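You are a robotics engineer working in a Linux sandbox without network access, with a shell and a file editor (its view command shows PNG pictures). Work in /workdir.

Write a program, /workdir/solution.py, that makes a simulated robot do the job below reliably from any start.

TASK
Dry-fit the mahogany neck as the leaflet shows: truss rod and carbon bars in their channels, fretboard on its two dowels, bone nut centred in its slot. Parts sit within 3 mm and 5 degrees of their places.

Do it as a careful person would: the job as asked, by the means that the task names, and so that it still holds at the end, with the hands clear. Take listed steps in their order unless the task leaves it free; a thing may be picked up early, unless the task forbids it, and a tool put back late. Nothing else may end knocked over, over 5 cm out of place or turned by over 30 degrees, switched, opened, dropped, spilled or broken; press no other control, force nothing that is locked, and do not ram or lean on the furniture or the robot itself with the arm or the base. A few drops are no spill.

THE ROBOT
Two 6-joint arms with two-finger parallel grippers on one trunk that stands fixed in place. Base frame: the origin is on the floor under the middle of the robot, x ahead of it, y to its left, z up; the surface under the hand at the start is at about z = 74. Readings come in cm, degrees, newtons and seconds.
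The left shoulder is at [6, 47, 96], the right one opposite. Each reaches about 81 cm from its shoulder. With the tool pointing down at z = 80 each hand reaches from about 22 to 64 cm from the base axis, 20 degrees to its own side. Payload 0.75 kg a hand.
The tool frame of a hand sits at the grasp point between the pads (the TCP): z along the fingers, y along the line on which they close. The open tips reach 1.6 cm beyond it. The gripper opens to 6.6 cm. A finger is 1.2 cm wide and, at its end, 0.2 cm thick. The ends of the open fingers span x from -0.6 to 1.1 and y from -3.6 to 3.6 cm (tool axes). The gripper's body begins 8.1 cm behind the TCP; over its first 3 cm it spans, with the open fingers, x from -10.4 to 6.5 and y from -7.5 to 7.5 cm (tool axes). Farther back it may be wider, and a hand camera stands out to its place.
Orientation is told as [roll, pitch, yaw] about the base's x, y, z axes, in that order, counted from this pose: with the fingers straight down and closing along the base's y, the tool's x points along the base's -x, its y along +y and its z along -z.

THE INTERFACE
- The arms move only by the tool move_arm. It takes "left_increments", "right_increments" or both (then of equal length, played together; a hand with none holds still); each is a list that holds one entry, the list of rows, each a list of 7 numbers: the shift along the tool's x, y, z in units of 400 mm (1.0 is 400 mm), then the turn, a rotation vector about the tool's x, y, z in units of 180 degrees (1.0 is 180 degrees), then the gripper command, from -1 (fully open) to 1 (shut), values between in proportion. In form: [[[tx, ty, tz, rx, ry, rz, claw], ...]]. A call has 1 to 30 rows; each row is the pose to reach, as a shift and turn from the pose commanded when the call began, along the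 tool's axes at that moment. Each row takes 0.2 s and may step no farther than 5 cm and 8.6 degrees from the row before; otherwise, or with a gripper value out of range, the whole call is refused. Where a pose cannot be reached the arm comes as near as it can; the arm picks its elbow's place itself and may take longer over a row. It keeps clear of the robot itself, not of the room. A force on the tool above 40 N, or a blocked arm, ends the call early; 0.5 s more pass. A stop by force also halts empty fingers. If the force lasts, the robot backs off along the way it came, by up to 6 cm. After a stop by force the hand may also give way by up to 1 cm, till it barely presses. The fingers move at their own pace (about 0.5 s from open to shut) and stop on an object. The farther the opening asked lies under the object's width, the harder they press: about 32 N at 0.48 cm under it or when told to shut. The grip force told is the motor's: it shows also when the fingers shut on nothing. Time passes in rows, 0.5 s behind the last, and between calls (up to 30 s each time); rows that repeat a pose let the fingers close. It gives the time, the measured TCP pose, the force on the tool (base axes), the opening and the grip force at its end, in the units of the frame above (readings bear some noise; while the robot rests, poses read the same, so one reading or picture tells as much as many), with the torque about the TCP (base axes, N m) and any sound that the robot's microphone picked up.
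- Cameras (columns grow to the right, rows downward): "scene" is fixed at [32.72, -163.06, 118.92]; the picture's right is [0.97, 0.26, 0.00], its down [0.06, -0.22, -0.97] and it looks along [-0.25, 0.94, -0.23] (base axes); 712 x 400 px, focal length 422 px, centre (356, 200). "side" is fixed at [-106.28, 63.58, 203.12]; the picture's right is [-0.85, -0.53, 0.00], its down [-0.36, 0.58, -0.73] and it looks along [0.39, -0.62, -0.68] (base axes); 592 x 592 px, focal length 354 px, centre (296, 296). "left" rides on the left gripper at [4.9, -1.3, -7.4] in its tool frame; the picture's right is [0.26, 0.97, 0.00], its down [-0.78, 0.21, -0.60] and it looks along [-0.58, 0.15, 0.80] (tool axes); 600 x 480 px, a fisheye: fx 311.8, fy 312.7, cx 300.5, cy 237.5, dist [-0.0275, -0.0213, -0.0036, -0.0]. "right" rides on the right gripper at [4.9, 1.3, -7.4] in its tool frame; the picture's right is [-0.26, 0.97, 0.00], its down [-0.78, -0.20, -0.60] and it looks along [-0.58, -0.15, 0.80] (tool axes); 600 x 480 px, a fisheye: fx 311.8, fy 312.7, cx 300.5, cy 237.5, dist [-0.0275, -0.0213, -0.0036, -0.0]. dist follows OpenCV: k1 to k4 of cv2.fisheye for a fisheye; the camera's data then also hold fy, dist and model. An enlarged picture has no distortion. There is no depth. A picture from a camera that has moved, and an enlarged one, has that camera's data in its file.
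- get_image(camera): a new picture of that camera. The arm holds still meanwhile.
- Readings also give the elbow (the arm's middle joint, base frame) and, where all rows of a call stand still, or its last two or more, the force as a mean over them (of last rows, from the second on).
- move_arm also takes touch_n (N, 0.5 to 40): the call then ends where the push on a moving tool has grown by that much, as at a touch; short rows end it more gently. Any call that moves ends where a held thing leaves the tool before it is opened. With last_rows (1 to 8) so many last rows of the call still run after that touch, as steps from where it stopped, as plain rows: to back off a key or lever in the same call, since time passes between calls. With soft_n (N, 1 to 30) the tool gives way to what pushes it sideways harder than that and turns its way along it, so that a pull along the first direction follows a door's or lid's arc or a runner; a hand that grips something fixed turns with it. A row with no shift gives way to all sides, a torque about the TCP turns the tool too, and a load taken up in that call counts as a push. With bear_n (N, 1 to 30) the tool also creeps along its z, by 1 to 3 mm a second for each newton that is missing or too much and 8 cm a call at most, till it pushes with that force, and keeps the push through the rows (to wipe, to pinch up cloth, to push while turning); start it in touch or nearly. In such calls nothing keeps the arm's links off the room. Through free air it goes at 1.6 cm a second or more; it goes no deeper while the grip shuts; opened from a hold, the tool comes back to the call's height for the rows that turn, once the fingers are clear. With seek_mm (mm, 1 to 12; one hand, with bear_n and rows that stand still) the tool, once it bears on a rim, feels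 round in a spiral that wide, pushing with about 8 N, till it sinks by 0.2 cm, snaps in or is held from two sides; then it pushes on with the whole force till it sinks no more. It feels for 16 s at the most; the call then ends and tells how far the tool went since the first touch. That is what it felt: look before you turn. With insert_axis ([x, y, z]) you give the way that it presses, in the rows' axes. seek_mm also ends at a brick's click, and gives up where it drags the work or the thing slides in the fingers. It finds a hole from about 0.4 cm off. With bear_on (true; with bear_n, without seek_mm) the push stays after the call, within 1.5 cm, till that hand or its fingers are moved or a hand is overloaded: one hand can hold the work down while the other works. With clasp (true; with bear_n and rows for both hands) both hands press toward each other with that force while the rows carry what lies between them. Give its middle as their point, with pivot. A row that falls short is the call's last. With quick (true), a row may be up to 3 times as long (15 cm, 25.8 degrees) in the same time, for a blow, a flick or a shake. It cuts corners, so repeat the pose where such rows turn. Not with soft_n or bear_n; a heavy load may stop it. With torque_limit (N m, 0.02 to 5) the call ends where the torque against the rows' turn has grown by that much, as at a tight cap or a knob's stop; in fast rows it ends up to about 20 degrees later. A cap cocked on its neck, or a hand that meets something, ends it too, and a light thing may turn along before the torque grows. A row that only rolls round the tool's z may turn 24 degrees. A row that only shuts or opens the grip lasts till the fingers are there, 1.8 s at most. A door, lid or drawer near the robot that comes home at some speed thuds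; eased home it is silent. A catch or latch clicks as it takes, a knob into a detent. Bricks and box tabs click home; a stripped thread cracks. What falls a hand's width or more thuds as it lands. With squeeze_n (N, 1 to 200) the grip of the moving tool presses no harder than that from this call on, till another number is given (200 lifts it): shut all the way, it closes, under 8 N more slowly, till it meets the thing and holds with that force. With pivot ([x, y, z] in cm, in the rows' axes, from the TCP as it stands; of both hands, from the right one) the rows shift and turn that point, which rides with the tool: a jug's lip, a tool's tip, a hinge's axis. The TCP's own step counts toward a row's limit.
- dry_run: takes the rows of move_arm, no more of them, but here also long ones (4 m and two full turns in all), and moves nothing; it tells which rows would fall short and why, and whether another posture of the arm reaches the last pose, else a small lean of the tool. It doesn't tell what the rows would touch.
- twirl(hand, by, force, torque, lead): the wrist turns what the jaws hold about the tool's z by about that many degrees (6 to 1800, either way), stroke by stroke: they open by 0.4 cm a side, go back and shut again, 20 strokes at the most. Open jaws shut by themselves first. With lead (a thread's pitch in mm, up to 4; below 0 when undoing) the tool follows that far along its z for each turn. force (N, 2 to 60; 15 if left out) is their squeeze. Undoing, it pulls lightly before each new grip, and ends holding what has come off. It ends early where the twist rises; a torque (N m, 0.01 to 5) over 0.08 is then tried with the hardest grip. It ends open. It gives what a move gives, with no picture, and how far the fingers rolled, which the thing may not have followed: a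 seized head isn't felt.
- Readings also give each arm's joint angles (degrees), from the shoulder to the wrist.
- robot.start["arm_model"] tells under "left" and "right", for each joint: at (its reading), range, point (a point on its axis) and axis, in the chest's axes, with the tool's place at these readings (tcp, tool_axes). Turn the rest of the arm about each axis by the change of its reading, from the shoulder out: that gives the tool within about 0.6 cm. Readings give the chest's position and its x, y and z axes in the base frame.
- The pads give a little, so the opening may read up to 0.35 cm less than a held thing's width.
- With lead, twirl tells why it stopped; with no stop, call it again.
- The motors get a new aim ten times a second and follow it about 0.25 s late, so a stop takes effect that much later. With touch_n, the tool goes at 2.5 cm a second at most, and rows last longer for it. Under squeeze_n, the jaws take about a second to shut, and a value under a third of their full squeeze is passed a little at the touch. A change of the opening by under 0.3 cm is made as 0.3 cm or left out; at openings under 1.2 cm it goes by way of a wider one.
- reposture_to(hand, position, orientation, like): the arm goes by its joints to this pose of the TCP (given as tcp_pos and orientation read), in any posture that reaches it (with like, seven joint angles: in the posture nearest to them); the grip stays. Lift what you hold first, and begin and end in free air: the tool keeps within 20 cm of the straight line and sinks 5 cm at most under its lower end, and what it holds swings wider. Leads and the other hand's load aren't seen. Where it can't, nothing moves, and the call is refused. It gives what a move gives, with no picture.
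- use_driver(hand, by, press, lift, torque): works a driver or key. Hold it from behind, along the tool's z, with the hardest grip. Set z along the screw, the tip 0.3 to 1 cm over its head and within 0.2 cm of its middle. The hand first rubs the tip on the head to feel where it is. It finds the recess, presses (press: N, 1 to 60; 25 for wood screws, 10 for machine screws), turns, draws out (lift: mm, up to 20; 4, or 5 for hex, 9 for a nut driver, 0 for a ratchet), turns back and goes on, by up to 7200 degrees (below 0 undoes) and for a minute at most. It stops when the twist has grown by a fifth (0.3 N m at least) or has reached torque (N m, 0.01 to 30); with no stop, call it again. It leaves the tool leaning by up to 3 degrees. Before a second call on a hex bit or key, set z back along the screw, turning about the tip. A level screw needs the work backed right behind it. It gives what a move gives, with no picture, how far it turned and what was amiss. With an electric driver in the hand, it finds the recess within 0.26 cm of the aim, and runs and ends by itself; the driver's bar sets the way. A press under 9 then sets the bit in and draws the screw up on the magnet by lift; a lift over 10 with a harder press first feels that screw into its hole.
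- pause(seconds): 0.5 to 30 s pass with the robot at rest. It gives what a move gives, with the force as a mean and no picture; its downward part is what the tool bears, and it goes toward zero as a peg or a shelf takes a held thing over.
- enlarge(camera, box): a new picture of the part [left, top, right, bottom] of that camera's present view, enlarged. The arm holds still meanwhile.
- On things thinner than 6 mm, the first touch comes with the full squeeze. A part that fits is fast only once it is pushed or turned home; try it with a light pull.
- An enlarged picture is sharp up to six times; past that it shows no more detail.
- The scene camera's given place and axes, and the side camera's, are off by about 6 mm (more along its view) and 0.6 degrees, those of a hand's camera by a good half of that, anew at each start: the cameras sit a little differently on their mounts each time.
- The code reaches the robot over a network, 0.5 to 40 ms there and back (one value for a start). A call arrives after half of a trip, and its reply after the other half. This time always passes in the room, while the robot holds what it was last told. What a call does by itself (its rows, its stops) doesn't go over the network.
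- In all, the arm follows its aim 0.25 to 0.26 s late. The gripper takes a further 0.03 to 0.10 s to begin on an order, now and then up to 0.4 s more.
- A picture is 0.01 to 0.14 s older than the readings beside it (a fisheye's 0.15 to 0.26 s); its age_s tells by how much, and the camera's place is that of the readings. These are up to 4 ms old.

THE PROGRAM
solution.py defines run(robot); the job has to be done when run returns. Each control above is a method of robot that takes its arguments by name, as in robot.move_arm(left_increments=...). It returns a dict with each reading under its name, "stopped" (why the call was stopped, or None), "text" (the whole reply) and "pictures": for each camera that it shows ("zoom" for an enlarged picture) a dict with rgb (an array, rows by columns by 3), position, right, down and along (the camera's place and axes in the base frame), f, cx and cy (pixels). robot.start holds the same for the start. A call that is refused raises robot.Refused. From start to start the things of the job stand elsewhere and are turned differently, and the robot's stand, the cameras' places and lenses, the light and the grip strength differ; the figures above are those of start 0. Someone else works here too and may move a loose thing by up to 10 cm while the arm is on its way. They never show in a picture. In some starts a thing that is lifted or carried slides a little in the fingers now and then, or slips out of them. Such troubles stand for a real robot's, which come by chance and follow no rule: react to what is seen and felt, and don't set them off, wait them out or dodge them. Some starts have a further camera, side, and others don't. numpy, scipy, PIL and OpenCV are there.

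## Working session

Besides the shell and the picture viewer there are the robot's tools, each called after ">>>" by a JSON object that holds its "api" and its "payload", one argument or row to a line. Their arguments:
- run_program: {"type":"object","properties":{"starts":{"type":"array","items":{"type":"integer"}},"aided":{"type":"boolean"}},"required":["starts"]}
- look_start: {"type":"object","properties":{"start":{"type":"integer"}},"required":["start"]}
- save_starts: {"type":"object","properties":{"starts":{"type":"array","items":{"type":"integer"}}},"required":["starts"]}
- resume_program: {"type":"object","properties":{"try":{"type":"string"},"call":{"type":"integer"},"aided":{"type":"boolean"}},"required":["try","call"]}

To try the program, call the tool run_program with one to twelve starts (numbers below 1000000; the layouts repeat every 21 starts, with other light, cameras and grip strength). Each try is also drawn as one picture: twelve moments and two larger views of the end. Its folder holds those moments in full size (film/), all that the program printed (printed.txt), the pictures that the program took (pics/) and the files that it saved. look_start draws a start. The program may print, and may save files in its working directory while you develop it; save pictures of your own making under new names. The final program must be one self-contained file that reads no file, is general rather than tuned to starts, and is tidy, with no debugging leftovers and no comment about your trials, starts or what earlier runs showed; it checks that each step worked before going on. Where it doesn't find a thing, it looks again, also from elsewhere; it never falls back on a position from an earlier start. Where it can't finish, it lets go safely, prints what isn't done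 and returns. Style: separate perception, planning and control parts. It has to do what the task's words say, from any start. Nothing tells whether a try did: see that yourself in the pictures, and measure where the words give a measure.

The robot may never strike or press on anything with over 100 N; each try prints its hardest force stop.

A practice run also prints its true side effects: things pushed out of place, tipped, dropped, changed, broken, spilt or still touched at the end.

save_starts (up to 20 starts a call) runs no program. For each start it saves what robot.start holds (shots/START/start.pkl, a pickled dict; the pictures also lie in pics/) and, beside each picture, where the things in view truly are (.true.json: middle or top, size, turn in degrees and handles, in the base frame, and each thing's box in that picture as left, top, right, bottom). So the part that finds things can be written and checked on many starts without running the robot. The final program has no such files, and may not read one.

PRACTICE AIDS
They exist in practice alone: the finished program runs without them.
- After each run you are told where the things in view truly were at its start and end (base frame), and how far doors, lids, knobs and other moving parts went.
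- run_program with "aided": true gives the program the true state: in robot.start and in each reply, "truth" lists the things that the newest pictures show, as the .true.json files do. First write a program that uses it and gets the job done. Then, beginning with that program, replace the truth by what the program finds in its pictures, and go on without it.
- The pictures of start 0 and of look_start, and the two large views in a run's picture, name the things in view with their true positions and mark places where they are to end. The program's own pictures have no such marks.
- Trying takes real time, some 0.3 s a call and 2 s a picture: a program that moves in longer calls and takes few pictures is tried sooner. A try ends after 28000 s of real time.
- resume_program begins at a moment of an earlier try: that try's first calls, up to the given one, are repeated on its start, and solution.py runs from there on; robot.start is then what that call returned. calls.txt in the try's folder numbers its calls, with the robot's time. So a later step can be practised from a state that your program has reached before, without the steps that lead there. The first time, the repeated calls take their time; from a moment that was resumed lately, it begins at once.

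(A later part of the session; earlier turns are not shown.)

```bash
cd /workdir; cat src/20_models.py src/25_parts.py
```

```text
# ======================================================================================================
# Models: the shapes of the neck, the parts and the gripper, and the edges that a camera can see on them
# ======================================================================================================
# A contrast holds weights on log red, green and blue; the weighted sum is higher on an edge's inner side.
LIGHT = np.array([0.55, 0.4, 0.05])
DARK = -LIGHT
SOOT = np.array([-0.9, 0.0, 0.45])
BLUE = np.array([-0.6, 0.0, 0.6])
PALE = np.array([-1.0, 0.0, 1.1])
ANY = np.zeros(3)
BLACK, AZURE, WHITE, BROWN = range(4)
EDGE = np.dtype([("point", float, 3), ("tangent", float, 3), ("inward", float, 3), ("contrast", float, 3),
                 ("faces", float, (2, 3)), ("spacing", float)])


def edge_samples(points, tangent, inward, contrast, faces, spacing):
    samples = np.zeros(len(points), EDGE)
    for name, value in zip(EDGE.names, (points, tangent, inward, contrast, faces, spacing)):
        samples[name] = value
    return samples


def line(start, end, inward, contrast, faces=(Z, -Z)):
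    """Samples of a straight edge, each with the spacing at which it is needed.

    The edge shows where just one of its two faces looks at the camera; by default it always does.
    """
    start, way = np.array(start, float), np.subtract(end, start)
    count = 2 ** int(np.ceil(np.log2(max(norm(way) / 0.2, 4 if norm(way) > 0.3 else 2))))
    index = np.arange(1, count)
    spacing = np.maximum(norm(way), 1.5) * (index & -index) / count
    return edge_samples(start + np.outer(index / count, way), unit(way), inward, contrast, faces, spacing)


def ring(centre, radius, contrast):
    index = np.arange(1, 17)
    out = turn(index * np.pi / 8, Z) @ X
    return edge_samples(centre + radius * out, np.cross(Z, out), -out, contrast, (Z, -Z), 0.3 * (index & -index))


def rectangle(xs, ys, z, contrast):
    corners = np.array([(xs[i], ys[j], z) for i, j in ((0, 0), (1, 0), (1, 1), (0, 1))])
    return np.concatenate([line(a, b, unit(corners.mean(axis=0) - (a + b) / 2), contrast)
                           for a, b in zip(corners, np.roll(corners, -1, axis=0))])


def silhouette(solid, contrast):
    return np.concatenate([line(a, b, -unit(faces.sum(axis=0)), contrast, faces) for a, b, faces in solid.ridges()])


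def mirrored(edges):
    """The edges together with their mirror image in x."""
    twin = edges.copy()
    for name in ("point", "tangent", "inward", "faces"):
        twin[name][..., 0] *= -1
    return np.concatenate([edges, twin])


def probes(colour, weight, xs, ys, zs=(0,)):
    """Points at which a colour speaks for a shape (weight above 0) or against it: x, y, z, colour, weight."""
    points = np.array(list(itertools.product(xs, ys, zs)), float)
    return np.column_stack([points, np.tile((colour, weight / len(points)), (len(points), 1))])


def streak(colour, start, end, flank):
    """Probes for a coloured line along y with none of that colour beside it or beyond its ends."""
    along, beyond = np.linspace(start + 0.2, end - 0.2, int(np.clip((end - start) * 4, 6, 90))), (0.6, 0.9, 1.2)
    return np.vstack([probes(colour, 1, [0], along), probes(colour, -0.8, (-flank, flank), along),
                      probes(colour, -0.4, [0], [*np.subtract(start, beyond), *np.add(end, beyond)])])


@dataclass(eq=False)
class Shape:
    """A rigid thing. Its fuzz tells by how much its outline may look too wide or too narrow in a picture."""
    solids: list
    edges: np.ndarray
    probes: np.ndarray = None
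    axis: np.ndarray = field(default_factory=lambda: Y)
    fuzz: float = 0.04

    @property
    def corners(self):
        return np.vstack([solid.corners for solid in self.solids])

    @property
    def size(self):
        return np.ptp(self.corners, axis=0)

    @cached_property
    def wires(self):
        return np.vstack([solid.wires(min(0.7, self.size.max() / 8)) for solid in self.solids])

    def solids_at(self, place):
        return [solid.at(place) for solid in self.solids]


NECK_TOP, HEAD_TOP, JIG_TOP, CLAMP_TOP = 3.1, 2.34, 0.89, 2.03
HEEL, NUT_SLOT = -32.05, (14.96, 15.59)
NECK_OUTLINE = ((2.9, HEEL), (2.15, 16.35))
HEAD_OUTLINE = ((2.2, 16.35), (2.34, 17.14), (3.715, 19.88), (3.15, 30.3), (1.5, 32.05))
ROD_CHANNEL_END, POCKET_END = 11.02, -28.76
BAR_CHANNEL_X, BAR_CHANNEL_Y = 1.15, (-26.65, 9.52)
DOWEL_HOLES = ((1.25, -29.21), (1.25, 13.15))
TUNER_HOLES = tuple(itertools.product((-2.01, 2.01), (21.375, 25.2, 29.03)))
CLAMPS = (((2.835, 4.275), (-27.08, -23.06)), ((2.28, 3.735), (7.92, 11.93)), ((-4.275, -2.835), (-27.08, -23.06)),
          ((-3.735, -2.28), (7.92, 11.93)), ((-2.19, 2.19), (-33.41, HEEL)), ((-1.5, 1.5), (32.07, 33.8)))
BENCH_X, BENCH_Y = (-23.5, 40.0), (-39.0, 36.0)


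def neck_shape():
    jig = box((-5, 5), (-34.04, 34.04), (0, JIG_TOP))
    solids = [jig, slab(NECK_OUTLINE, (JIG_TOP, NECK_TOP)), slab(HEAD_OUTLINE[1:], (JIG_TOP, HEAD_TOP))]
    solids += [box(xs, ys, (JIG_TOP, CLAMP_TOP)) for xs, ys in CLAMPS]
    rim = NECK_TOP - 0.02
    half = [line((*NECK_OUTLINE[0], rim), (*NECK_OUTLINE[1], rim), -X, LIGHT),
            line((0.525, HEEL, rim), (0.525, POCKET_END, rim), X, LIGHT),
            line((0.335, POCKET_END, rim), (0.335, ROD_CHANNEL_END, rim), X, LIGHT),
            line((0.525, HEEL, rim), (2.9, HEEL, rim), Y, ANY),
            rectangle((BAR_CHANNEL_X - 0.295, BAR_CHANNEL_X + 0.295), BAR_CHANNEL_Y, rim, DARK)]
    half += [line((*a, HEAD_TOP), (*b, HEAD_TOP), -X, LIGHT) for a, b in zip(HEAD_OUTLINE[1:3], HEAD_OUTLINE[2:4])]
    edges = [mirrored(np.concatenate(half)), silhouette(jig, DARK),
             line((-0.335, ROD_CHANNEL_END, rim), (0.335, ROD_CHANNEL_END, rim), Y, LIGHT)]
    edges += [line((-2, y, rim), (2, y, rim), side * Y, LIGHT) for y, side in zip((*NUT_SLOT, 16.35), (-1, 1, -1))]
    edges += [rectangle(xs, ys, CLAMP_TOP - 0.02, LIGHT) for xs, ys in CLAMPS]
    edges += [ring((*hole, rim), 0.32, DARK) for hole in DOWEL_HOLES]
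    edges += [ring((*hole, HEAD_TOP), 0.49, DARK) for hole in TUNER_HOLES]
    return Shape(solids, np.concatenate(edges), fuzz=0.001)


def plain_shape(solid, contrast, marks, axis=Y):
    return Shape([solid], silhouette(solid, contrast), marks, axis)


def rod_shape():
    """Only the blue sleeve has edges to go by: the metal ends mirror what is around them."""
    sleeve = (-16.75, 20.0)
    body, brass = stick(0.6, sleeve, 0.9, 0.1), cylinder(0.45, (-21.4, -18.4), Y)
    ends = [stick(0.6, ys, 0.9, 0.1) for ys in ((-18.4, sleeve[0]), (sleeve[1], 21.4))]
    edges = silhouette(body, BLUE)
    edges = [edges[abs(edges["tangent"] @ Y) > 0.9]]
    for y, inward in zip(sleeve, (Y, -Y)):
        edges.append(line((-0.27, y, 0.45), (0.27, y, 0.45), inward, BLUE, (Z, 0 * Z)))
        edges.append(mirrored(line((0.3, y, -0.4), (0.3, y, 0.4), inward, BLUE, (X, 0 * X))))
    marks = np.vstack([streak(AZURE, *sleeve, 0.9), probes(BROWN, 0.2, [0], np.linspace(-21, -18.8, 8))])
    return Shape([body, *ends, brass], np.concatenate(edges), marks)


BOARD_LENGTH, SCALE_LENGTH = 47.0, 63.6
BOARD_Y = NUT_SLOT[0] - BOARD_LENGTH / 2


def board_half_width(y):
    return np.interp(y, (-BOARD_LENGTH / 2, BOARD_LENGTH / 2), (2.9, 2.15))


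def board_shape():
    body = slab([(board_half_width(y), y) for y in (-BOARD_LENGTH / 2, BOARD_LENGTH / 2)], (-0.3, 0.3))
    frets = BOARD_LENGTH / 2 - SCALE_LENGTH * (1 - 2 ** (-np.arange(23) / 12))
    fields = (frets[:-1] + frets[1:]) / 2
    dots = fields[[2, 4, 6, 8, 11, 14, 16, 18]]
    edges = [silhouette(body, ANY), ring((0.22, fields[11], 0.3), 0.29, DARK)]
    edges += [ring((x, y - BOARD_Y, 0.3), 0.35, DARK) for x, y in DOWEL_HOLES]
    edges += [ring((1.22, y, 0.3), 0.29, DARK) for y in dots]
    for y, side in itertools.product(frets[1:], (-1, 1)):
        edges.append(line((-2, y + side * 0.045, 0.3), (2, y + side * 0.045, 0.3), -side * Y, DARK))
    marks = [probes(BLACK, 1.3, [1.22], dots, [0.3]), probes(BLACK, -1.3, [1.22], [*(dots - 1), *(dots + 1)], [0.3])]
    return Shape([body], np.concatenate(edges), np.vstack(marks))


def rest_shape(half_width, spans, top):
    """Two cross bars on a low spine."""
    bars = [box((-half_width, half_width), ys, (0, top)) for ys in (spans, np.negative(spans))]
    across, middle = np.linspace(-half_width + 0.4, half_width - 0.4, 20), np.mean(spans)
    marks = [probes(BROWN, 1.2, across, (-middle, middle), [1.2]),
             probes(BROWN, -1.2, across, np.outer((-1, 1), (middle - 2, middle + 2)).ravel(), [1.2])]
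    edges = [silhouette(bar, -BLUE) for bar in bars]
    return Shape([*bars, box((-1.1, 1.1), (-middle, middle), (0, 0.65))], np.concatenate(edges), np.vstack(marks))


def block_shape():
    inner, outer = np.linspace(-4, 4, 9), (-5.3, 5.3)
    marks = [probes(BROWN, 1, inner, inner, [0.6]), probes(BROWN, -0.5, inner, outer, [0.6]),
             probes(BROWN, -0.5, outer, inner, [0.6])]
    return plain_shape(box((-4.5, 4.5), (-4.5, 4.5), (-1, 1)), -BLUE, np.vstack(marks))


def dowel_shape():
    heights = (-0.6, -0.2, 0.2, 0.6)
    marks = [probes(BLACK, 1, [0], [0], heights), probes(BLACK, -0.6, (-0.8, 0.8), [0], heights),
             probes(BLACK, -0.6, [0], (-0.8, 0.8), heights), probes(BLACK, -0.3, [0], [0], (1.6, 2.0))]
    return plain_shape(cylinder(0.3, (-0.9, 0.9), Z), SOOT, np.vstack(marks), Z)


NECK, ROD, BOARD, DOWEL, BLOCK = neck_shape(), rod_shape(), board_shape(), dowel_shape(), block_shape()
BAR = plain_shape(stick(0.5, (-18, 18), 0.6, 0.04), SOOT, streak(BLACK, -18, 18, 0.8))
NUT = plain_shape(box((-0.25, 0.25), (-2.15, 2.15), (-0.6, 0.6)), PALE, streak(WHITE, -2.15, 2.15, 1.2))
ROD_REST, BOARD_REST = rest_shape(5.6, (12, 14), 1.6), rest_shape(3.45, (13.2, 14.8), 1.4)

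BENCH = box((-100, 100), (-100, 100), (-5, 0))
HARDWARE_TRAY = [box((-20, 16), (-70, BENCH_Y[0]), (0, 2)), box((-20, 16), (-70, -40.5), (0, 4.5))]


def leaflet_solid(ends):
    """The standing leaflet, from the two ends of its foot."""
    along = unit(ends[1] - ends[0])
    back = np.cross(along, Z)
    return Solid([end + side * 1.5 * along + depth * back + z * Z for end, side in zip(ends, (-1, 1))
                  for depth, z in ((-0.3, 0), (10.5, 27.5), (15, 27.5), (22, 0))])


# The gripper, in its tool frame. The fingers are given shut, the one on the side of +y.
TIP_X, TIP_Z, FULL_OPENING = (-0.16, 0.85), 1.6, 6.6
TIP = np.array([np.mean(TIP_X), 0, TIP_Z])
FINGER = (Solid([(x, y, z) for xs, ys, z in ((TIP_X, (0, 0.16), TIP_Z), ((-1.55, 1.7), (0.33, 2.0), -2.6))
                 for x in xs for y in ys]),
          Solid([(x, y, z) for xs, ys, z in (((-1.55, 1.7), (0.33, 2.0), -2.6), ((-2.3, 2.9), (0.5, 2.7), -4.6),
                                             ((-3.2, 2.6), (0.8, 2.9), -8.1)) for x in xs for y in ys]))
PALM = (box((-3.2, 2.6), (-7.5, 7.5), (-11, -8.1)), box((-3.8, 3.8), (-3.8, 3.8), (-21, -11)),
        box((-10.4, -3), (-2.6, 2.6), (-14.5, -9.5)))
LENS_HOUSING = box((2.6, 6.5), (-2.8, 2.8), (-10.5, -7.0))
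OTHER_SIDE = pose(rotation=np.diag([1.0, -1, 1]))


def finger_places(opening):
    return pose((0, opening / 2, 0)), OTHER_SIDE @ pose((0, opening / 2, 0))


def finger_solids(opening):
    return [solid.at(place) for place in finger_places(opening) for solid in FINGER]


def fingertip_edges(opening):
    """The outline that the hand's own camera sees of both fingertips."""
    edges = []
    for side in (-1, 1):
        back, front = (np.array([x, side * opening / 2, TIP_Z]) for x in TIP_X)
        outer = front + (0, side * 0.162, 0)
        edges += [line(back, front, side * Y, DARK), line(front, outer, -X, DARK),
                  line(outer, outer + (0.22, side * 0.553, -1.2), -side * Y - X, DARK),
                  line(back, back + (-0.495, side * 0.125, -1.5), side * Y, DARK)]
    return np.concatenate(edges)
# ======================================================================================================
# The parts: where each belongs, how it can lie, and how it can be gripped
# ======================================================================================================
UPRIGHT, HALF_TURN, UPSIDE_DOWN = np.eye(3), turn(np.pi, Z), turn(np.pi, Y)
POINTING_DOWN = np.array([[0, 1, 0], [1, 0, 0], [0, 0, -1.0]])
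GRASP = np.dtype([("tool", float, (4, 4)), ("width", float), ("cost", float)])


def signed(*values):
    return (0, *values, *np.negative(values))


def pinches(shape, headings, depth, pitches, offsets=(0,), rolls=(0,), skews=(0,), corner=1.0, cost=0.0, lever=1.0):
    """Grasps from above, in the part's frame.

    The pads close along x turned by the heading. A point of the tips' edge, from their middle (corner 0)
    to their lower corner (1), lies so deep under the part's top and so far along y from its centre.
    """
    table = np.array(list(itertools.product(headings, pitches, rolls, skews, offsets)), float)
    heading, pitch, roll, skew = table[:, :4].T * DEG
    rotation = turn(heading, Z) @ POINTING_DOWN @ turn(roll, X) @ turn(skew, Z) @ turn(pitch, Y)
    centres, solid = table[:, 4:] * Y, shape.solids[0]
    slopes = rotation[..., 1] * (1, 1, 0) @ solid.planes[:, :3].T
    width = 2 * (-solid.heights(centres) / np.maximum(slopes, 1e-6)).min(axis=1)
    edge = TIP - np.outer(np.clip(rotation[:, 2, 0] * 4, -1, 1), X) * corner * np.ptp(TIP_X) / 2
    height = shape.size[2] / 2 - depth - width / 2 * abs(np.sin(roll))
    grasps = np.zeros(len(table), GRASP)
    grasps["tool"] = pose(centres + np.outer(height, Z) - dot(rotation, edge[:, None]), rotation)
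    grasps["width"] = width + 1.2 * abs(np.sin(skew))
    grasps["cost"] = cost + pitch ** 2 + (roll / 0.14) ** 2 + (skew / 0.25) ** 2 + (table[:, 4] / lever) ** 2
    return grasps[grasps["width"] < FULL_OPENING - 0.35]


@dataclass(eq=False)
class Kind:
    """A kind of part. It sinks so deep into its seat, and gets in if its marks are within their slack."""
    name: str
    shape: Shape
    goals: list
    seat: float
    marks: list
    slack: list
    grasps: np.ndarray
    symmetries: np.ndarray
    attitudes: tuple
    yaws: np.ndarray
    tilts: np.ndarray

    @property
    def long(self):
        return bool(self.shape.size.max() > 10)

    @property
    def doubt(self):
        """How far off a guess of its pose may be."""
        return spread(0.3, 1.0 if self.long else 5.0)

    @property
    def slips(self):
        """Twists in the part's frame by which it may have slid from where it is expected."""
        if self.long:
            steps = itertools.product(signed(0.7, 1.4, 2.1), signed(2, 4, 7))
            twists = [(0, along, 0, pitch * DEG, 0, 0) for along, pitch in steps]
        else:
            twists = [(0, along, 0, pitch * DEG, 0, 0) for along, pitch in itertools.product(signed(0.6), signed(15, 30))]
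        return sorted(twists, key=lambda twist: abs(twist[1]) + abs(twist[3]) * self.shape.size.max() / 2)[1:]

    @property
    def spots(self):
        """The points that are worth a close look."""
        return np.array(self.marks[:2] if self.long else [(0, 0, 0)], float)


def part_kinds():
    """The parts in the leaflet's order."""
    pitches, alone, slight = signed(10, 20, 30, 38, 45, 50), pose()[None], np.arange(-4, 4.1, 0.5)
    rod = Kind("truss rod", ROD, [pose((0, ROD_CHANNEL_END - 0.12 - 21.4, NECK_TOP - 0.45))], 0.9,
               [(0, -18.4, -0.45), (0, 21.4, -0.45)], [(0.025, 0.08, 0.08), (0.1, 0.1, 0.25)],
               pinches(ROD, (0, 180), 0.48, pitches, signed(1, 2, 3), signed(4, 8), lever=2.5),
               alone, (UPRIGHT,), np.arange(360), slight)
    bar = Kind("carbon bar", BAR, [pose((x, np.mean(BAR_CHANNEL_Y), NECK_TOP - 0.3)) for x in (BAR_CHANNEL_X, -BAR_CHANNEL_X)],
               0.6, [(0, -18, -0.3), (0, 18, -0.3)], [(0.025, 0.08, 0.08), (0.1, 0.1, 0.25)],
               pinches(BAR, (0, 180), 0.34, pitches, signed(2, 4, 6, 8, 10), signed(4, 8), lever=8),
               alone, (UPRIGHT,), np.arange(-90, 90), slight)
    rolled = pose(rotation=np.concatenate([turn(np.arange(0, 360, 10) * DEG, Z) @ end for end in (UPRIGHT, UPSIDE_DOWN)]))
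    dowel = Kind("dowel", DOWEL, [pose((*hole, NECK_TOP - 0.3)) for hole in DOWEL_HOLES], 1.2,
                 [(0, 0, -0.9), (0, 0, 0.9)], [(0.03, 0.03, 0.12), (0.07, 0.07, 0.12)],
                 np.concatenate([pinches(DOWEL, [0], 0.6, signed(10, 20, 30, 38, 45, 50, 55), corner=0.5),
                                 pinches(DOWEL, [0], 0.35, (-50, -45, -40, 40, 45, 50), corner=-0.4, cost=1.5)]),
                 rolled, (UPRIGHT, turn(np.pi / 2, X)), np.arange(0, 180, 20), np.zeros(1))
    board = Kind("fretboard", BOARD, [pose((0, BOARD_Y, NECK_TOP + 0.3))], 0.6,
                 [*((x, y - BOARD_Y, -0.3) for x, y in DOWEL_HOLES), (-2.5, 0, -0.3)],
                 [(0.04, 0.04, 0.1), (0.04, 0.04, 0.1), (0.2, 0.2, 0.1)],
                 pinches(BOARD, (0, 180), 0.5, pitches, signed(1, 2, 3), signed(3, 7, 11, 15), signed(6, 12, 18, 24), lever=2),
                 alone, (UPRIGHT,), np.arange(360), np.zeros(1))
    turned = pose(rotation=np.array([UPRIGHT, HALF_TURN, UPSIDE_DOWN, HALF_TURN @ UPSIDE_DOWN]))
    nut = Kind("nut", NUT, [pose((0, np.mean(NUT_SLOT), NECK_TOP + 0.3), turn(np.pi / 2, Z))], 0.3,
               [(0, -2.15, -0.6), (0, 2.15, -0.6), (0, 0, 0.6)], [(0.08, 0.035, 0.08)] * 2 + [(0.15, 0.06, 0.1)],
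               np.concatenate([pinches(NUT, [0], 0.4, (*pitches, 54, -54), signed(0.8, 1.5), signed(4, 8, 12), lever=2),
                               pinches(NUT, [90], 0.35, pitches, corner=0.6, cost=1.5),
                               pinches(NUT, [90], 0.5, (-45, 45), corner=-0.4, cost=2.5)]),
               turned, (UPRIGHT, turn(np.pi / 2, Y)), np.arange(0, 180, 5), np.arange(-40, 41, 5))
    return rod, bar, dowel, board, nut


KINDS = ROD_KIND, BAR_KIND, DOWEL_KIND, BOARD_KIND, NUT_KIND = part_kinds()


@dataclass(eq=False)
class Part:
    """A part, with its pose as far as known, its pose in the tool frame while held, and its goal once seated."""
    kind: Kind
    place: np.ndarray = None
    hold: np.ndarray = None
    goal: np.ndarray = None

    @property
    def shape(self):
        return self.kind.shape
```

```bash
cd /workdir; cat src/30_perception.py
```

```text
# ======================================================================================================
# Perception: fits the models' edges to pictures, and searches pictures for the neck and the parts
# ======================================================================================================
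class View:
    """One picture, with its lens, its camera's place and the bodies that hide something in it."""

    def __init__(self, picture):
        self.picture = picture
        self.height, self.width = picture["rgb"].shape[:2]
        self.focal = picture["f"]
        self.reported = frame(picture["position"], picture["right"], picture["down"], picture["along"])
        self.place = self.reported
        self.q = None
        self.fingers = []
        self.screens = []

    @property
    def eye(self):
        return origin(self.place)

    def pixels(self, points):
        local = (points - self.eye) @ self.place[:3, :3]
        lens = self.picture
        if lens.get("model") == "fisheye":
            radius = np.maximum(norm(local[..., :2]), 1e-9)
            angle = np.arctan2(radius, local[..., 2])
            bent = angle * np.polyval([*lens["dist"][::-1], 1], np.minimum(angle, 1.2) ** 2)
            flat = local[..., :2] * (bent / radius)[..., None] * (lens["f"], lens["fy"])
        else:
            flat = local[..., :2] / np.maximum(local[..., 2:], 1e-3) * lens["f"]
        return flat + (lens["cx"] - 0.5, lens["cy"] - 0.5)

    def shows(self, points, margin=4):
        """Tells which points lie in the picture and behind neither a finger nor another body."""
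        pixels = self.pixels(points)
        seen = np.all((pixels > margin) & (pixels < (self.width - margin, self.height - margin)), axis=-1)
        seen &= unit(points - self.eye) @ self.place[:3, 2] > 0.55
        for finger in self.fingers:
            seen[seen] = ~finger.at(self.place).hides(self.eye, points[seen], 0.05)
        for solid in self.screens:
            seen[seen] = ~solid.hides(self.eye, points[seen], -0.05)
        return seen

    def colours(self, pixels, blur=0.6):
        image = cv2.GaussianBlur(self.picture["rgb"].astype(np.float32), (0, 0), blur)
        grid = pixels.reshape(len(pixels), -1, 2).astype(np.float32)
        colours = cv2.remap(image, grid, None, cv2.INTER_LINEAR, borderMode=cv2.BORDER_REPLICATE)
        return colours.reshape(*pixels.shape[:-1], 3)


def log_colour(colours):
    return np.log(colours + 15)


def placed(edges, place):
    moved = edges.copy()
    moved["point"] = carry(place, edges["point"])
    for name in ("tangent", "inward", "faces"):
        moved[name] = edges[name] @ place[:3, :3].T
    return moved


def visible_edges(view, shape, place, gap=9):
    """The samples of a shape that a view should show, thinned to about so many pixels apart."""
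    eye = point(inverse(place), view.eye)
    edges = shape.edges[shape.edges["spacing"] * view.focal >= gap * norm(shape.edges["point"] - eye)]
    sight = unit(edges["point"] - eye)
    facing = dot(edges["faces"], sight[:, None]) < 0
    edges = edges[(facing[:, 0] != facing[:, 1]) & (abs(dot(sight, edges["tangent"])) < 0.97)]
    edges = edges[view.shows(carry(place, edges["point"]))]
    for solid in shape.solids:
        edges = edges[~solid.hides(eye, edges["point"], -0.04)]
    return edges


@dataclass
class Matches:
    """Model points, each with the plane through the camera and the picture edge found for it."""
    points: np.ndarray
    eyes: np.ndarray
    normals: np.ndarray
    pixel: np.ndarray
    found: np.ndarray
    crosswise: np.ndarray

    def misses(self, place):
        return dot(carry(place, self.points) - self.eyes, self.normals)


def match_edges(view, shape, place, reach):
    """Looks for the picture's edge within reach (cm) to either side of each visible sample."""
    local = visible_edges(view, shape, place)
    if len(local) == 0:
        return Matches(*np.zeros((3, 0, 3)), np.zeros(0), *np.zeros((2, 0), bool))
    edges = placed(local, place)
    points, sight = edges["point"], edges["point"] - view.eye
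    across = unit(np.cross(sight, edges["tangent"]))
    across *= np.where(dot(across, edges["inward"]) < 0, -1, 1)[:, None]
    pixels = view.pixels(points)
    pixel = norm(sight) / view.focal
    slope = (view.pixels(points + pixel[:, None] * across) - pixels)
    span = np.clip(reach / pixel, 2.5, 60)
    step = max(0.6, span.max() / 30)
    offsets = step * np.arange(-int(span.max() / step) - 5, int(span.max() / step) + 6)
    profile = view.colours(pixels[:, None] + offsets[:, None] * slope[:, None], max(0.6, step))
    change = gaussian_filter1d(log_colour(profile), 1.7, axis=1, order=1) * 5
    strength = np.where(edges["contrast"].any(axis=1)[:, None], dot(change, edges["contrast"][:, None]),
                        0.6 * norm(change))
    peaks = (strength >= np.roll(strength, 1, 1)) & (strength > np.roll(strength, -1, 1)) & (strength > 0.07)
    peaks &= abs(offsets) <= span[:, None]
    merit = peaks * np.sqrt(abs(strength)) * np.exp(-(offsets / span[:, None]) ** 2)
    rows, best = np.arange(len(points))[:, None], merit.argmax(axis=1).clip(5, len(offsets) - 6)[:, None]
    window = best + np.arange(-4, 5)
    rise = gaussian_filter1d(profile, 1.0, axis=1, order=1)
    weight = np.maximum(dot(rise[rows, window], rise[rows, best]), 0) ** 2 + 1e-9
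    offset = dot(weight, offsets[window]) / weight.sum(axis=1)
    normals = unit(np.cross(sight + (offset * pixel)[:, None] * across, edges["tangent"]))
    normals *= np.sign(dot(normals, across))[:, None]
    return Matches(local["point"], np.tile(view.eye, (len(points), 1)), normals, pixel, peaks.any(axis=1),
                   abs(local["tangent"] @ shape.axis) < 0.7)


@dataclass
class Fit:
    """A pose, what the pictures tell about it (for twists about the pivot), and how well they bear it out."""
    place: np.ndarray
    information: np.ndarray
    support: float = 0.0
    count: int = 0
    cross_support: float = 0.0
    cross_count: int = 0

    @property
    def quality(self):
        """The share of edges that fit, lowered where the few edges across the shape's length do not."""
        return min(self.support, (self.cross_support * self.cross_count + 4) / (self.cross_count + 4) + 0.1)


def fit_shape(views, shape, guess, doubt, reaches, pivot=None):
    """Moves a shape from its guessed pose onto the pictures' edges, searching ever nearer.

    The doubt is the guess's six standard deviations or its covariance. Each view may have its own small
    errors: a shift, which grows with the distance from the neck, and an outline too wide or too narrow.
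    """
    pivot = origin(guess) if pivot is None else pivot
    prior = np.diag(doubt ** -2.0) if doubt.ndim == 1 else np.linalg.inv(doubt)
    leeway = shape.fuzz * np.r_[[0.3 + abs(guess[0, 3]) / 10] * 3, 1]
    prior = block_diag(prior, np.diag(np.tile(leeway ** -2, len(views))))
    place, errors = guess, np.zeros((len(views), 4))
    for reach in reaches:
        groups = [match_edges(view, shape, shifted(place, error[:3]), reach) for view, error in zip(views, errors)]
        matches = Matches(*(np.concatenate(column) for column in zip(*(vars(group).values() for group in groups))))
        if len(matches.points) == 0:
            return Fit(guess, np.zeros((6, 6)))
        by_error = block_diag(*(np.column_stack([group.normals, -np.ones(len(group.normals))]) for group in groups))
        noise, cross = np.hypot(0.4 * matches.pixel, 0.012), matches.crosswise
        share = np.minimum(0.5, 40 / np.where(cross, cross.sum(), (~cross).sum()))
        for shrink in (0.6, 0.4, 0.25, 0.2):
            misses = matches.misses(place) + by_error @ errors.ravel()
            weights = matches.found * share / (np.maximum(noise, reach * shrink) ** 2 + misses ** 2)
            slopes = np.hstack([matches.normals, np.cross(carry(place, matches.points) - pivot, matches.normals), by_error])
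            information = slopes.T @ (weights[:, None] * slopes) + prior
            pull = slopes.T @ (weights * misses) + prior @ np.r_[twist_between(guess, place, pivot), errors.ravel()]
            step = -np.linalg.solve(information, pull)
            place, errors = twisted(place, step[:6], pivot), errors + step[6:].reshape(-1, 4)
    close = matches.found & (abs(matches.misses(place) + by_error @ errors.ravel()) < 3 * noise)
    return Fit(place, np.linalg.inv(np.linalg.inv(information)[:6, :6]) - prior[:6, :6], close.mean(), len(close),
               close[cross].sum() / max(cross.sum(), 1), cross.sum())


def narrowing(reach):
    """Search widths that shrink from the given one."""
    return [*np.geomspace(reach, 0.06, int(np.log(reach / 0.06) / 0.5) + 2), 0.06]


def plane_grid(xs, ys, z, cell):
    x, y = np.meshgrid(np.arange(*xs, cell), np.arange(*ys, cell), indexing="ij")
    return np.stack([x, y, np.full_like(x, z)], axis=-1)


def search_neck(view, guess, shift, yaws, pitches, cell):
    """Correlates the neck's edges with a picture laid flat; returns the neck's pose as that view has it."""
    eye, camera = point(inverse(guess), view.eye), view.place
    view.place = inverse(guess) @ camera
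    edges = NECK.edges[NECK.edges["spacing"] >= cell]
    facing = dot(edges["faces"], (edges["point"] - eye)[:, None]) < 0
    edges = edges[(facing[:, 0] != facing[:, 1]) & ~NECK.solids[1].hides(eye, edges["point"], -0.04)]
    flat = eye + (edges["point"] - eye) * ((NECK_TOP - eye[2]) / (edges["point"][:, 2:] - eye[2]))
    low, high = flat.min(axis=0)[:2] - cell, flat.max(axis=0)[:2] + cell
    template = np.zeros((*np.ceil((high - low) / cell).astype(int), 2), np.float32)
    np.add.at(template, tuple(np.round((flat[:, :2] - low) / cell).astype(int).T),
              unit(edges["inward"][:, :2]) * (1, 3) * np.sign(edges["contrast"][:, :1]))
    grid = plane_grid((low[0] - shift, high[0] + shift), (low[1] - shift, high[1] + shift), NECK_TOP, cell)
    clear = finger_free(view).astype(np.float32)
    start, best = view.place, (-np.inf, None)
    for yaw, pitch in itertools.product(yaws, pitches):
        view.place = twisted(start, (0, 0, 0, pitch * DEG, 0, yaw * DEG), eye)
        pixels = view.pixels(grid).astype(np.float32)
        light = cv2.GaussianBlur(log_colour(view.colours(pixels)) @ np.float32(LIGHT), (0, 0), 1.2)
        slope = np.stack(np.gradient(light), axis=-1)
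        slope *= (cv2.remap(clear, pixels, None, cv2.INTER_NEAREST) / (norm(slope) + 0.03))[..., None]
        _, score, _, corner = cv2.minMaxLoc(cv2.matchTemplate(slope, template, cv2.TM_CCORR))
        if score > best[0]:
            best = score, shifted(view.place, (shift - corner[1] * cell, shift - corner[0] * cell, 0))
    view.place = camera
    return camera @ inverse(best[1])


def finger_free(view):
    """A mask of the picture that is 0 on the hand's own fingers and at the dark rim of the lens."""
    dark = (cv2.GaussianBlur(view.picture["rgb"], (0, 0), 1.5).max(axis=2) < 80).astype(np.uint8)
    disc = cv2.getStructuringElement(cv2.MORPH_ELLIPSE, (19, 19))
    large = cv2.dilate(cv2.morphologyEx(dark, cv2.MORPH_OPEN, disc), disc) & dark
    return 1 - cv2.dilate(large, np.ones((9, 9), np.uint8))


def ramp(values, low, high):
    return np.clip((values - low) / (high - low), 0, 1)


def on_bench(points, margin):
    return (points[..., 0] > BENCH_X[0] + margin) & (points[..., 1] < BENCH_Y[1] - margin)


def colour_classes(view):
    """How black, azure, white and brown each pixel is, judged against the bench's wood; None if that is not seen."""
    bench = plane_grid((BENCH_X[0] + 1, 16), (BENCH_Y[0] + 1, BENCH_Y[1] - 1), 0, 0.7).reshape(-1, 3)
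    bench = bench[view.shows(bench)]
    if len(bench) < 60:
        return None
    wood = np.median(log_colour(view.colours(view.pixels(bench)[None]))[0], axis=0)
    colour = log_colour(cv2.GaussianBlur(view.picture["rgb"].astype(np.float32), (0, 0), 0.7)) - wood
    light, cool = colour[..., 0], colour[..., 2] - colour[..., 0]
    neutral = ramp(cool, 0.95, 0.75)
    return np.stack([ramp(light, -0.45, -0.8) * ramp(cool, -0.05, 0.15) * neutral, ramp(cool, 0.7, 1.0),
                     ramp(cool, 0.1, 0.24) * ramp(light, -0.6, -0.4) * neutral, ramp(cool, -0.06, -0.18)], axis=-1)


class Chart:
    """The space just above the bench in cells, each with the share of views that see a colour there."""
    CELL, LEVEL = 0.2, 0.4
    LOW, HIGH = np.array([-25, -40, 0.2]), np.array([27, 38, 5.1])

    def __init__(self, views, sticks=()):
        """The sticks, given by their two ends, are left out of every picture."""
        coarse = plane_grid(*np.transpose([self.LOW[:2] + 0.5, self.HIGH[:2]]), 0, 1.0)
        self.levels = np.arange(self.LOW[2], self.HIGH[2], self.LEVEL)
        size = (5 * coarse.shape[1], 5 * coarse.shape[0])
        sums = np.zeros((len(self.levels), *size[::-1], 4), np.float32)
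        self.cover = np.zeros(sums.shape[:-1], np.float32)
        for view in views:
            classes, clear = colour_classes(view), finger_free(view).astype(np.float32)
            for spot in (spot for ends in sticks for spot in np.linspace(*ends, 90)):
                if unit(spot - view.eye) @ view.place[:3, 2] > 0.5:
                    radius = 0.62 * view.focal / ((spot - view.eye) @ view.place[:3, 2]) + 1.5
                    cv2.circle(clear, view.pixels(spot).round().astype(int).tolist(), int(radius), 0, -1)
            for level, z in enumerate(self.levels if classes is not None else ()):
                points = coarse + z * Z
                weight = ramp(norm(points - view.eye) ** 2 / view.focal / (view.eye[2] - z), 0.26, 0.12)
                weight *= on_bench(view.eye + (points - view.eye) * view.eye[2] / (view.eye[2] - z), 0.4)
                weight[weight > 0] *= view.shows(points[weight > 0])
                pixels = cv2.resize(view.pixels(points).astype(np.float32), size)
                weight = cv2.resize(weight.astype(np.float32), size) * cv2.remap(clear, pixels, None, cv2.INTER_NEAREST)
                sums[level] += cv2.remap(classes.astype(np.float32), pixels, None, cv2.INTER_LINEAR) * weight[..., None]
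                self.cover[level] += weight
        self.shares = sums / (self.cover[..., None] + 0.6)

    def scores(self, marks, places):
        """How well the colours bear out a shape at each of many poses."""
        cells = (carry(places, marks[:, :3]) - self.LOW) / (self.CELL, self.CELL, self.LEVEL) - (0.5, 0.5, 0)
        index = [cells[..., 2].clip(0), cells[..., 0], cells[..., 1], np.broadcast_to(marks[:, 3], cells.shape[:-1])]
        return map_coordinates(self.shares, index, order=1) @ marks[:, 4]

    def peaks(self, marks, yaws, count):
        """The best (x, y, yaw) for probes, on the chart as seen from above."""
        flat = self.shares.max(axis=0)
        best, best_yaw = np.full(flat.shape[:2], -1.0), np.zeros(flat.shape[:2])
        for yaw in yaws:
            cells = np.round((marks[:, :3] @ turn(yaw, Z).T)[:, :2] / self.CELL).astype(int)
            half, score = abs(cells).max(axis=0), 0
            for colour in np.unique(marks[:, 3]):
                kernel, chosen = np.zeros(2 * half + 1, np.float32), marks[:, 3] == colour
                np.add.at(kernel, tuple((cells[chosen] + half).T), marks[chosen, 4])
                score = score + cv2.filter2D(flat[..., int(colour)], -1, kernel, borderType=cv2.BORDER_CONSTANT)
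            best_yaw[score > best] = yaw
            best = np.maximum(best, score)
        cells = np.argwhere(best == maximum_filter(best, 7))
        cells = cells[np.argsort(-best[tuple(cells.T)])[:count]]
        return [(*(self.LOW[:2] + (cell + 0.5) * self.CELL), best_yaw[tuple(cell)]) for cell in cells]

    def search(self, shape, attitudes, yaws, tilts, count, solids):
        """Likely poses of a shape that rests on the bench or on one of the solids, as (score, pose), the best first."""
        found = []
        for attitude in attitudes:
            marks = shape.probes.copy()
            marks[:, :3] = marks[:, :3] @ attitude.T
            for x, y, yaw in self.peaks(marks, yaws * DEG, count):
                turned = turn(yaw, Z) @ turn(np.array(tilts) * DEG, X) @ attitude
                lowest = carry(pose(rotation=turned), shape.corners)[..., 2].min(axis=-1)
                lifts = np.arange(0, NECK_TOP + 0.7, 0.1)[:, None] - lowest
                places = pose((x, y, 0) + lifts[..., None] * Z, turned).reshape(-1, 4, 4)
                scores = self.scores(shape.probes, places)
                resting = (i for i in np.argsort(-scores)[:30] if rests_on(shape, places[i], solids))
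                found += [(scores[i], places[i]) for i in itertools.islice(resting, 1)]
        return sorted(found, key=lambda entry: -entry[0])

    def erase(self, solid):
        """Forgets the colours under and around a solid."""
        cells = plane_grid(*np.transpose([self.LOW[:2] + self.CELL / 2, self.HIGH[:2]]), self.LOW[2], self.CELL)
        self.shares[:, solid.distance(cells) < 1] = 0

    def leaflet(self):
        """The leaflet as an obstacle, from the large white patch behind the neck; None if there is none."""
        white = (self.shares[0, ..., WHITE] > 0.45).astype(np.uint8)
        white[:int((8 - self.LOW[0]) / self.CELL)] = 0
        count, labels, boxes, _ = cv2.connectedComponentsWithStats(cv2.morphologyEx(white, cv2.MORPH_OPEN, np.ones((7, 7))))
        if count < 2 or boxes[1:, cv2.CC_STAT_WIDTH].max() * self.CELL < 15:
            return None
        patch = labels == 1 + boxes[1:, cv2.CC_STAT_WIDTH].argmax()
        columns = np.flatnonzero(patch.any(axis=0))
        xs, ys = (self.LOW[:2] + np.column_stack([patch.argmax(axis=0)[columns], columns]) * self.CELL).T
        slope, offset = siegelslopes(xs, ys)
        return leaflet_solid(np.array([(offset + slope * y, y, 0) for y in ys[[0, -1]]]))


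def rests_on(shape, place, solids):
    """Tells whether a shape touches the bench or a solid and sticks in none."""
    return -0.35 < clearance(carry(place, shape.wires), [BENCH, *solids]) < 0.3


def near_views(views, shape, place, count=12):
    """The views that show a shape most sharply."""
    points = carry(place, shape.wires[::max(1, len(shape.wires) // 40)])
    worth = [view.shows(points).mean() * view.focal / norm(view.eye - origin(place)) for view in views]
    return [views[i] for i in np.argsort(worth)[::-1][:count] if worth[i] > 0]
```

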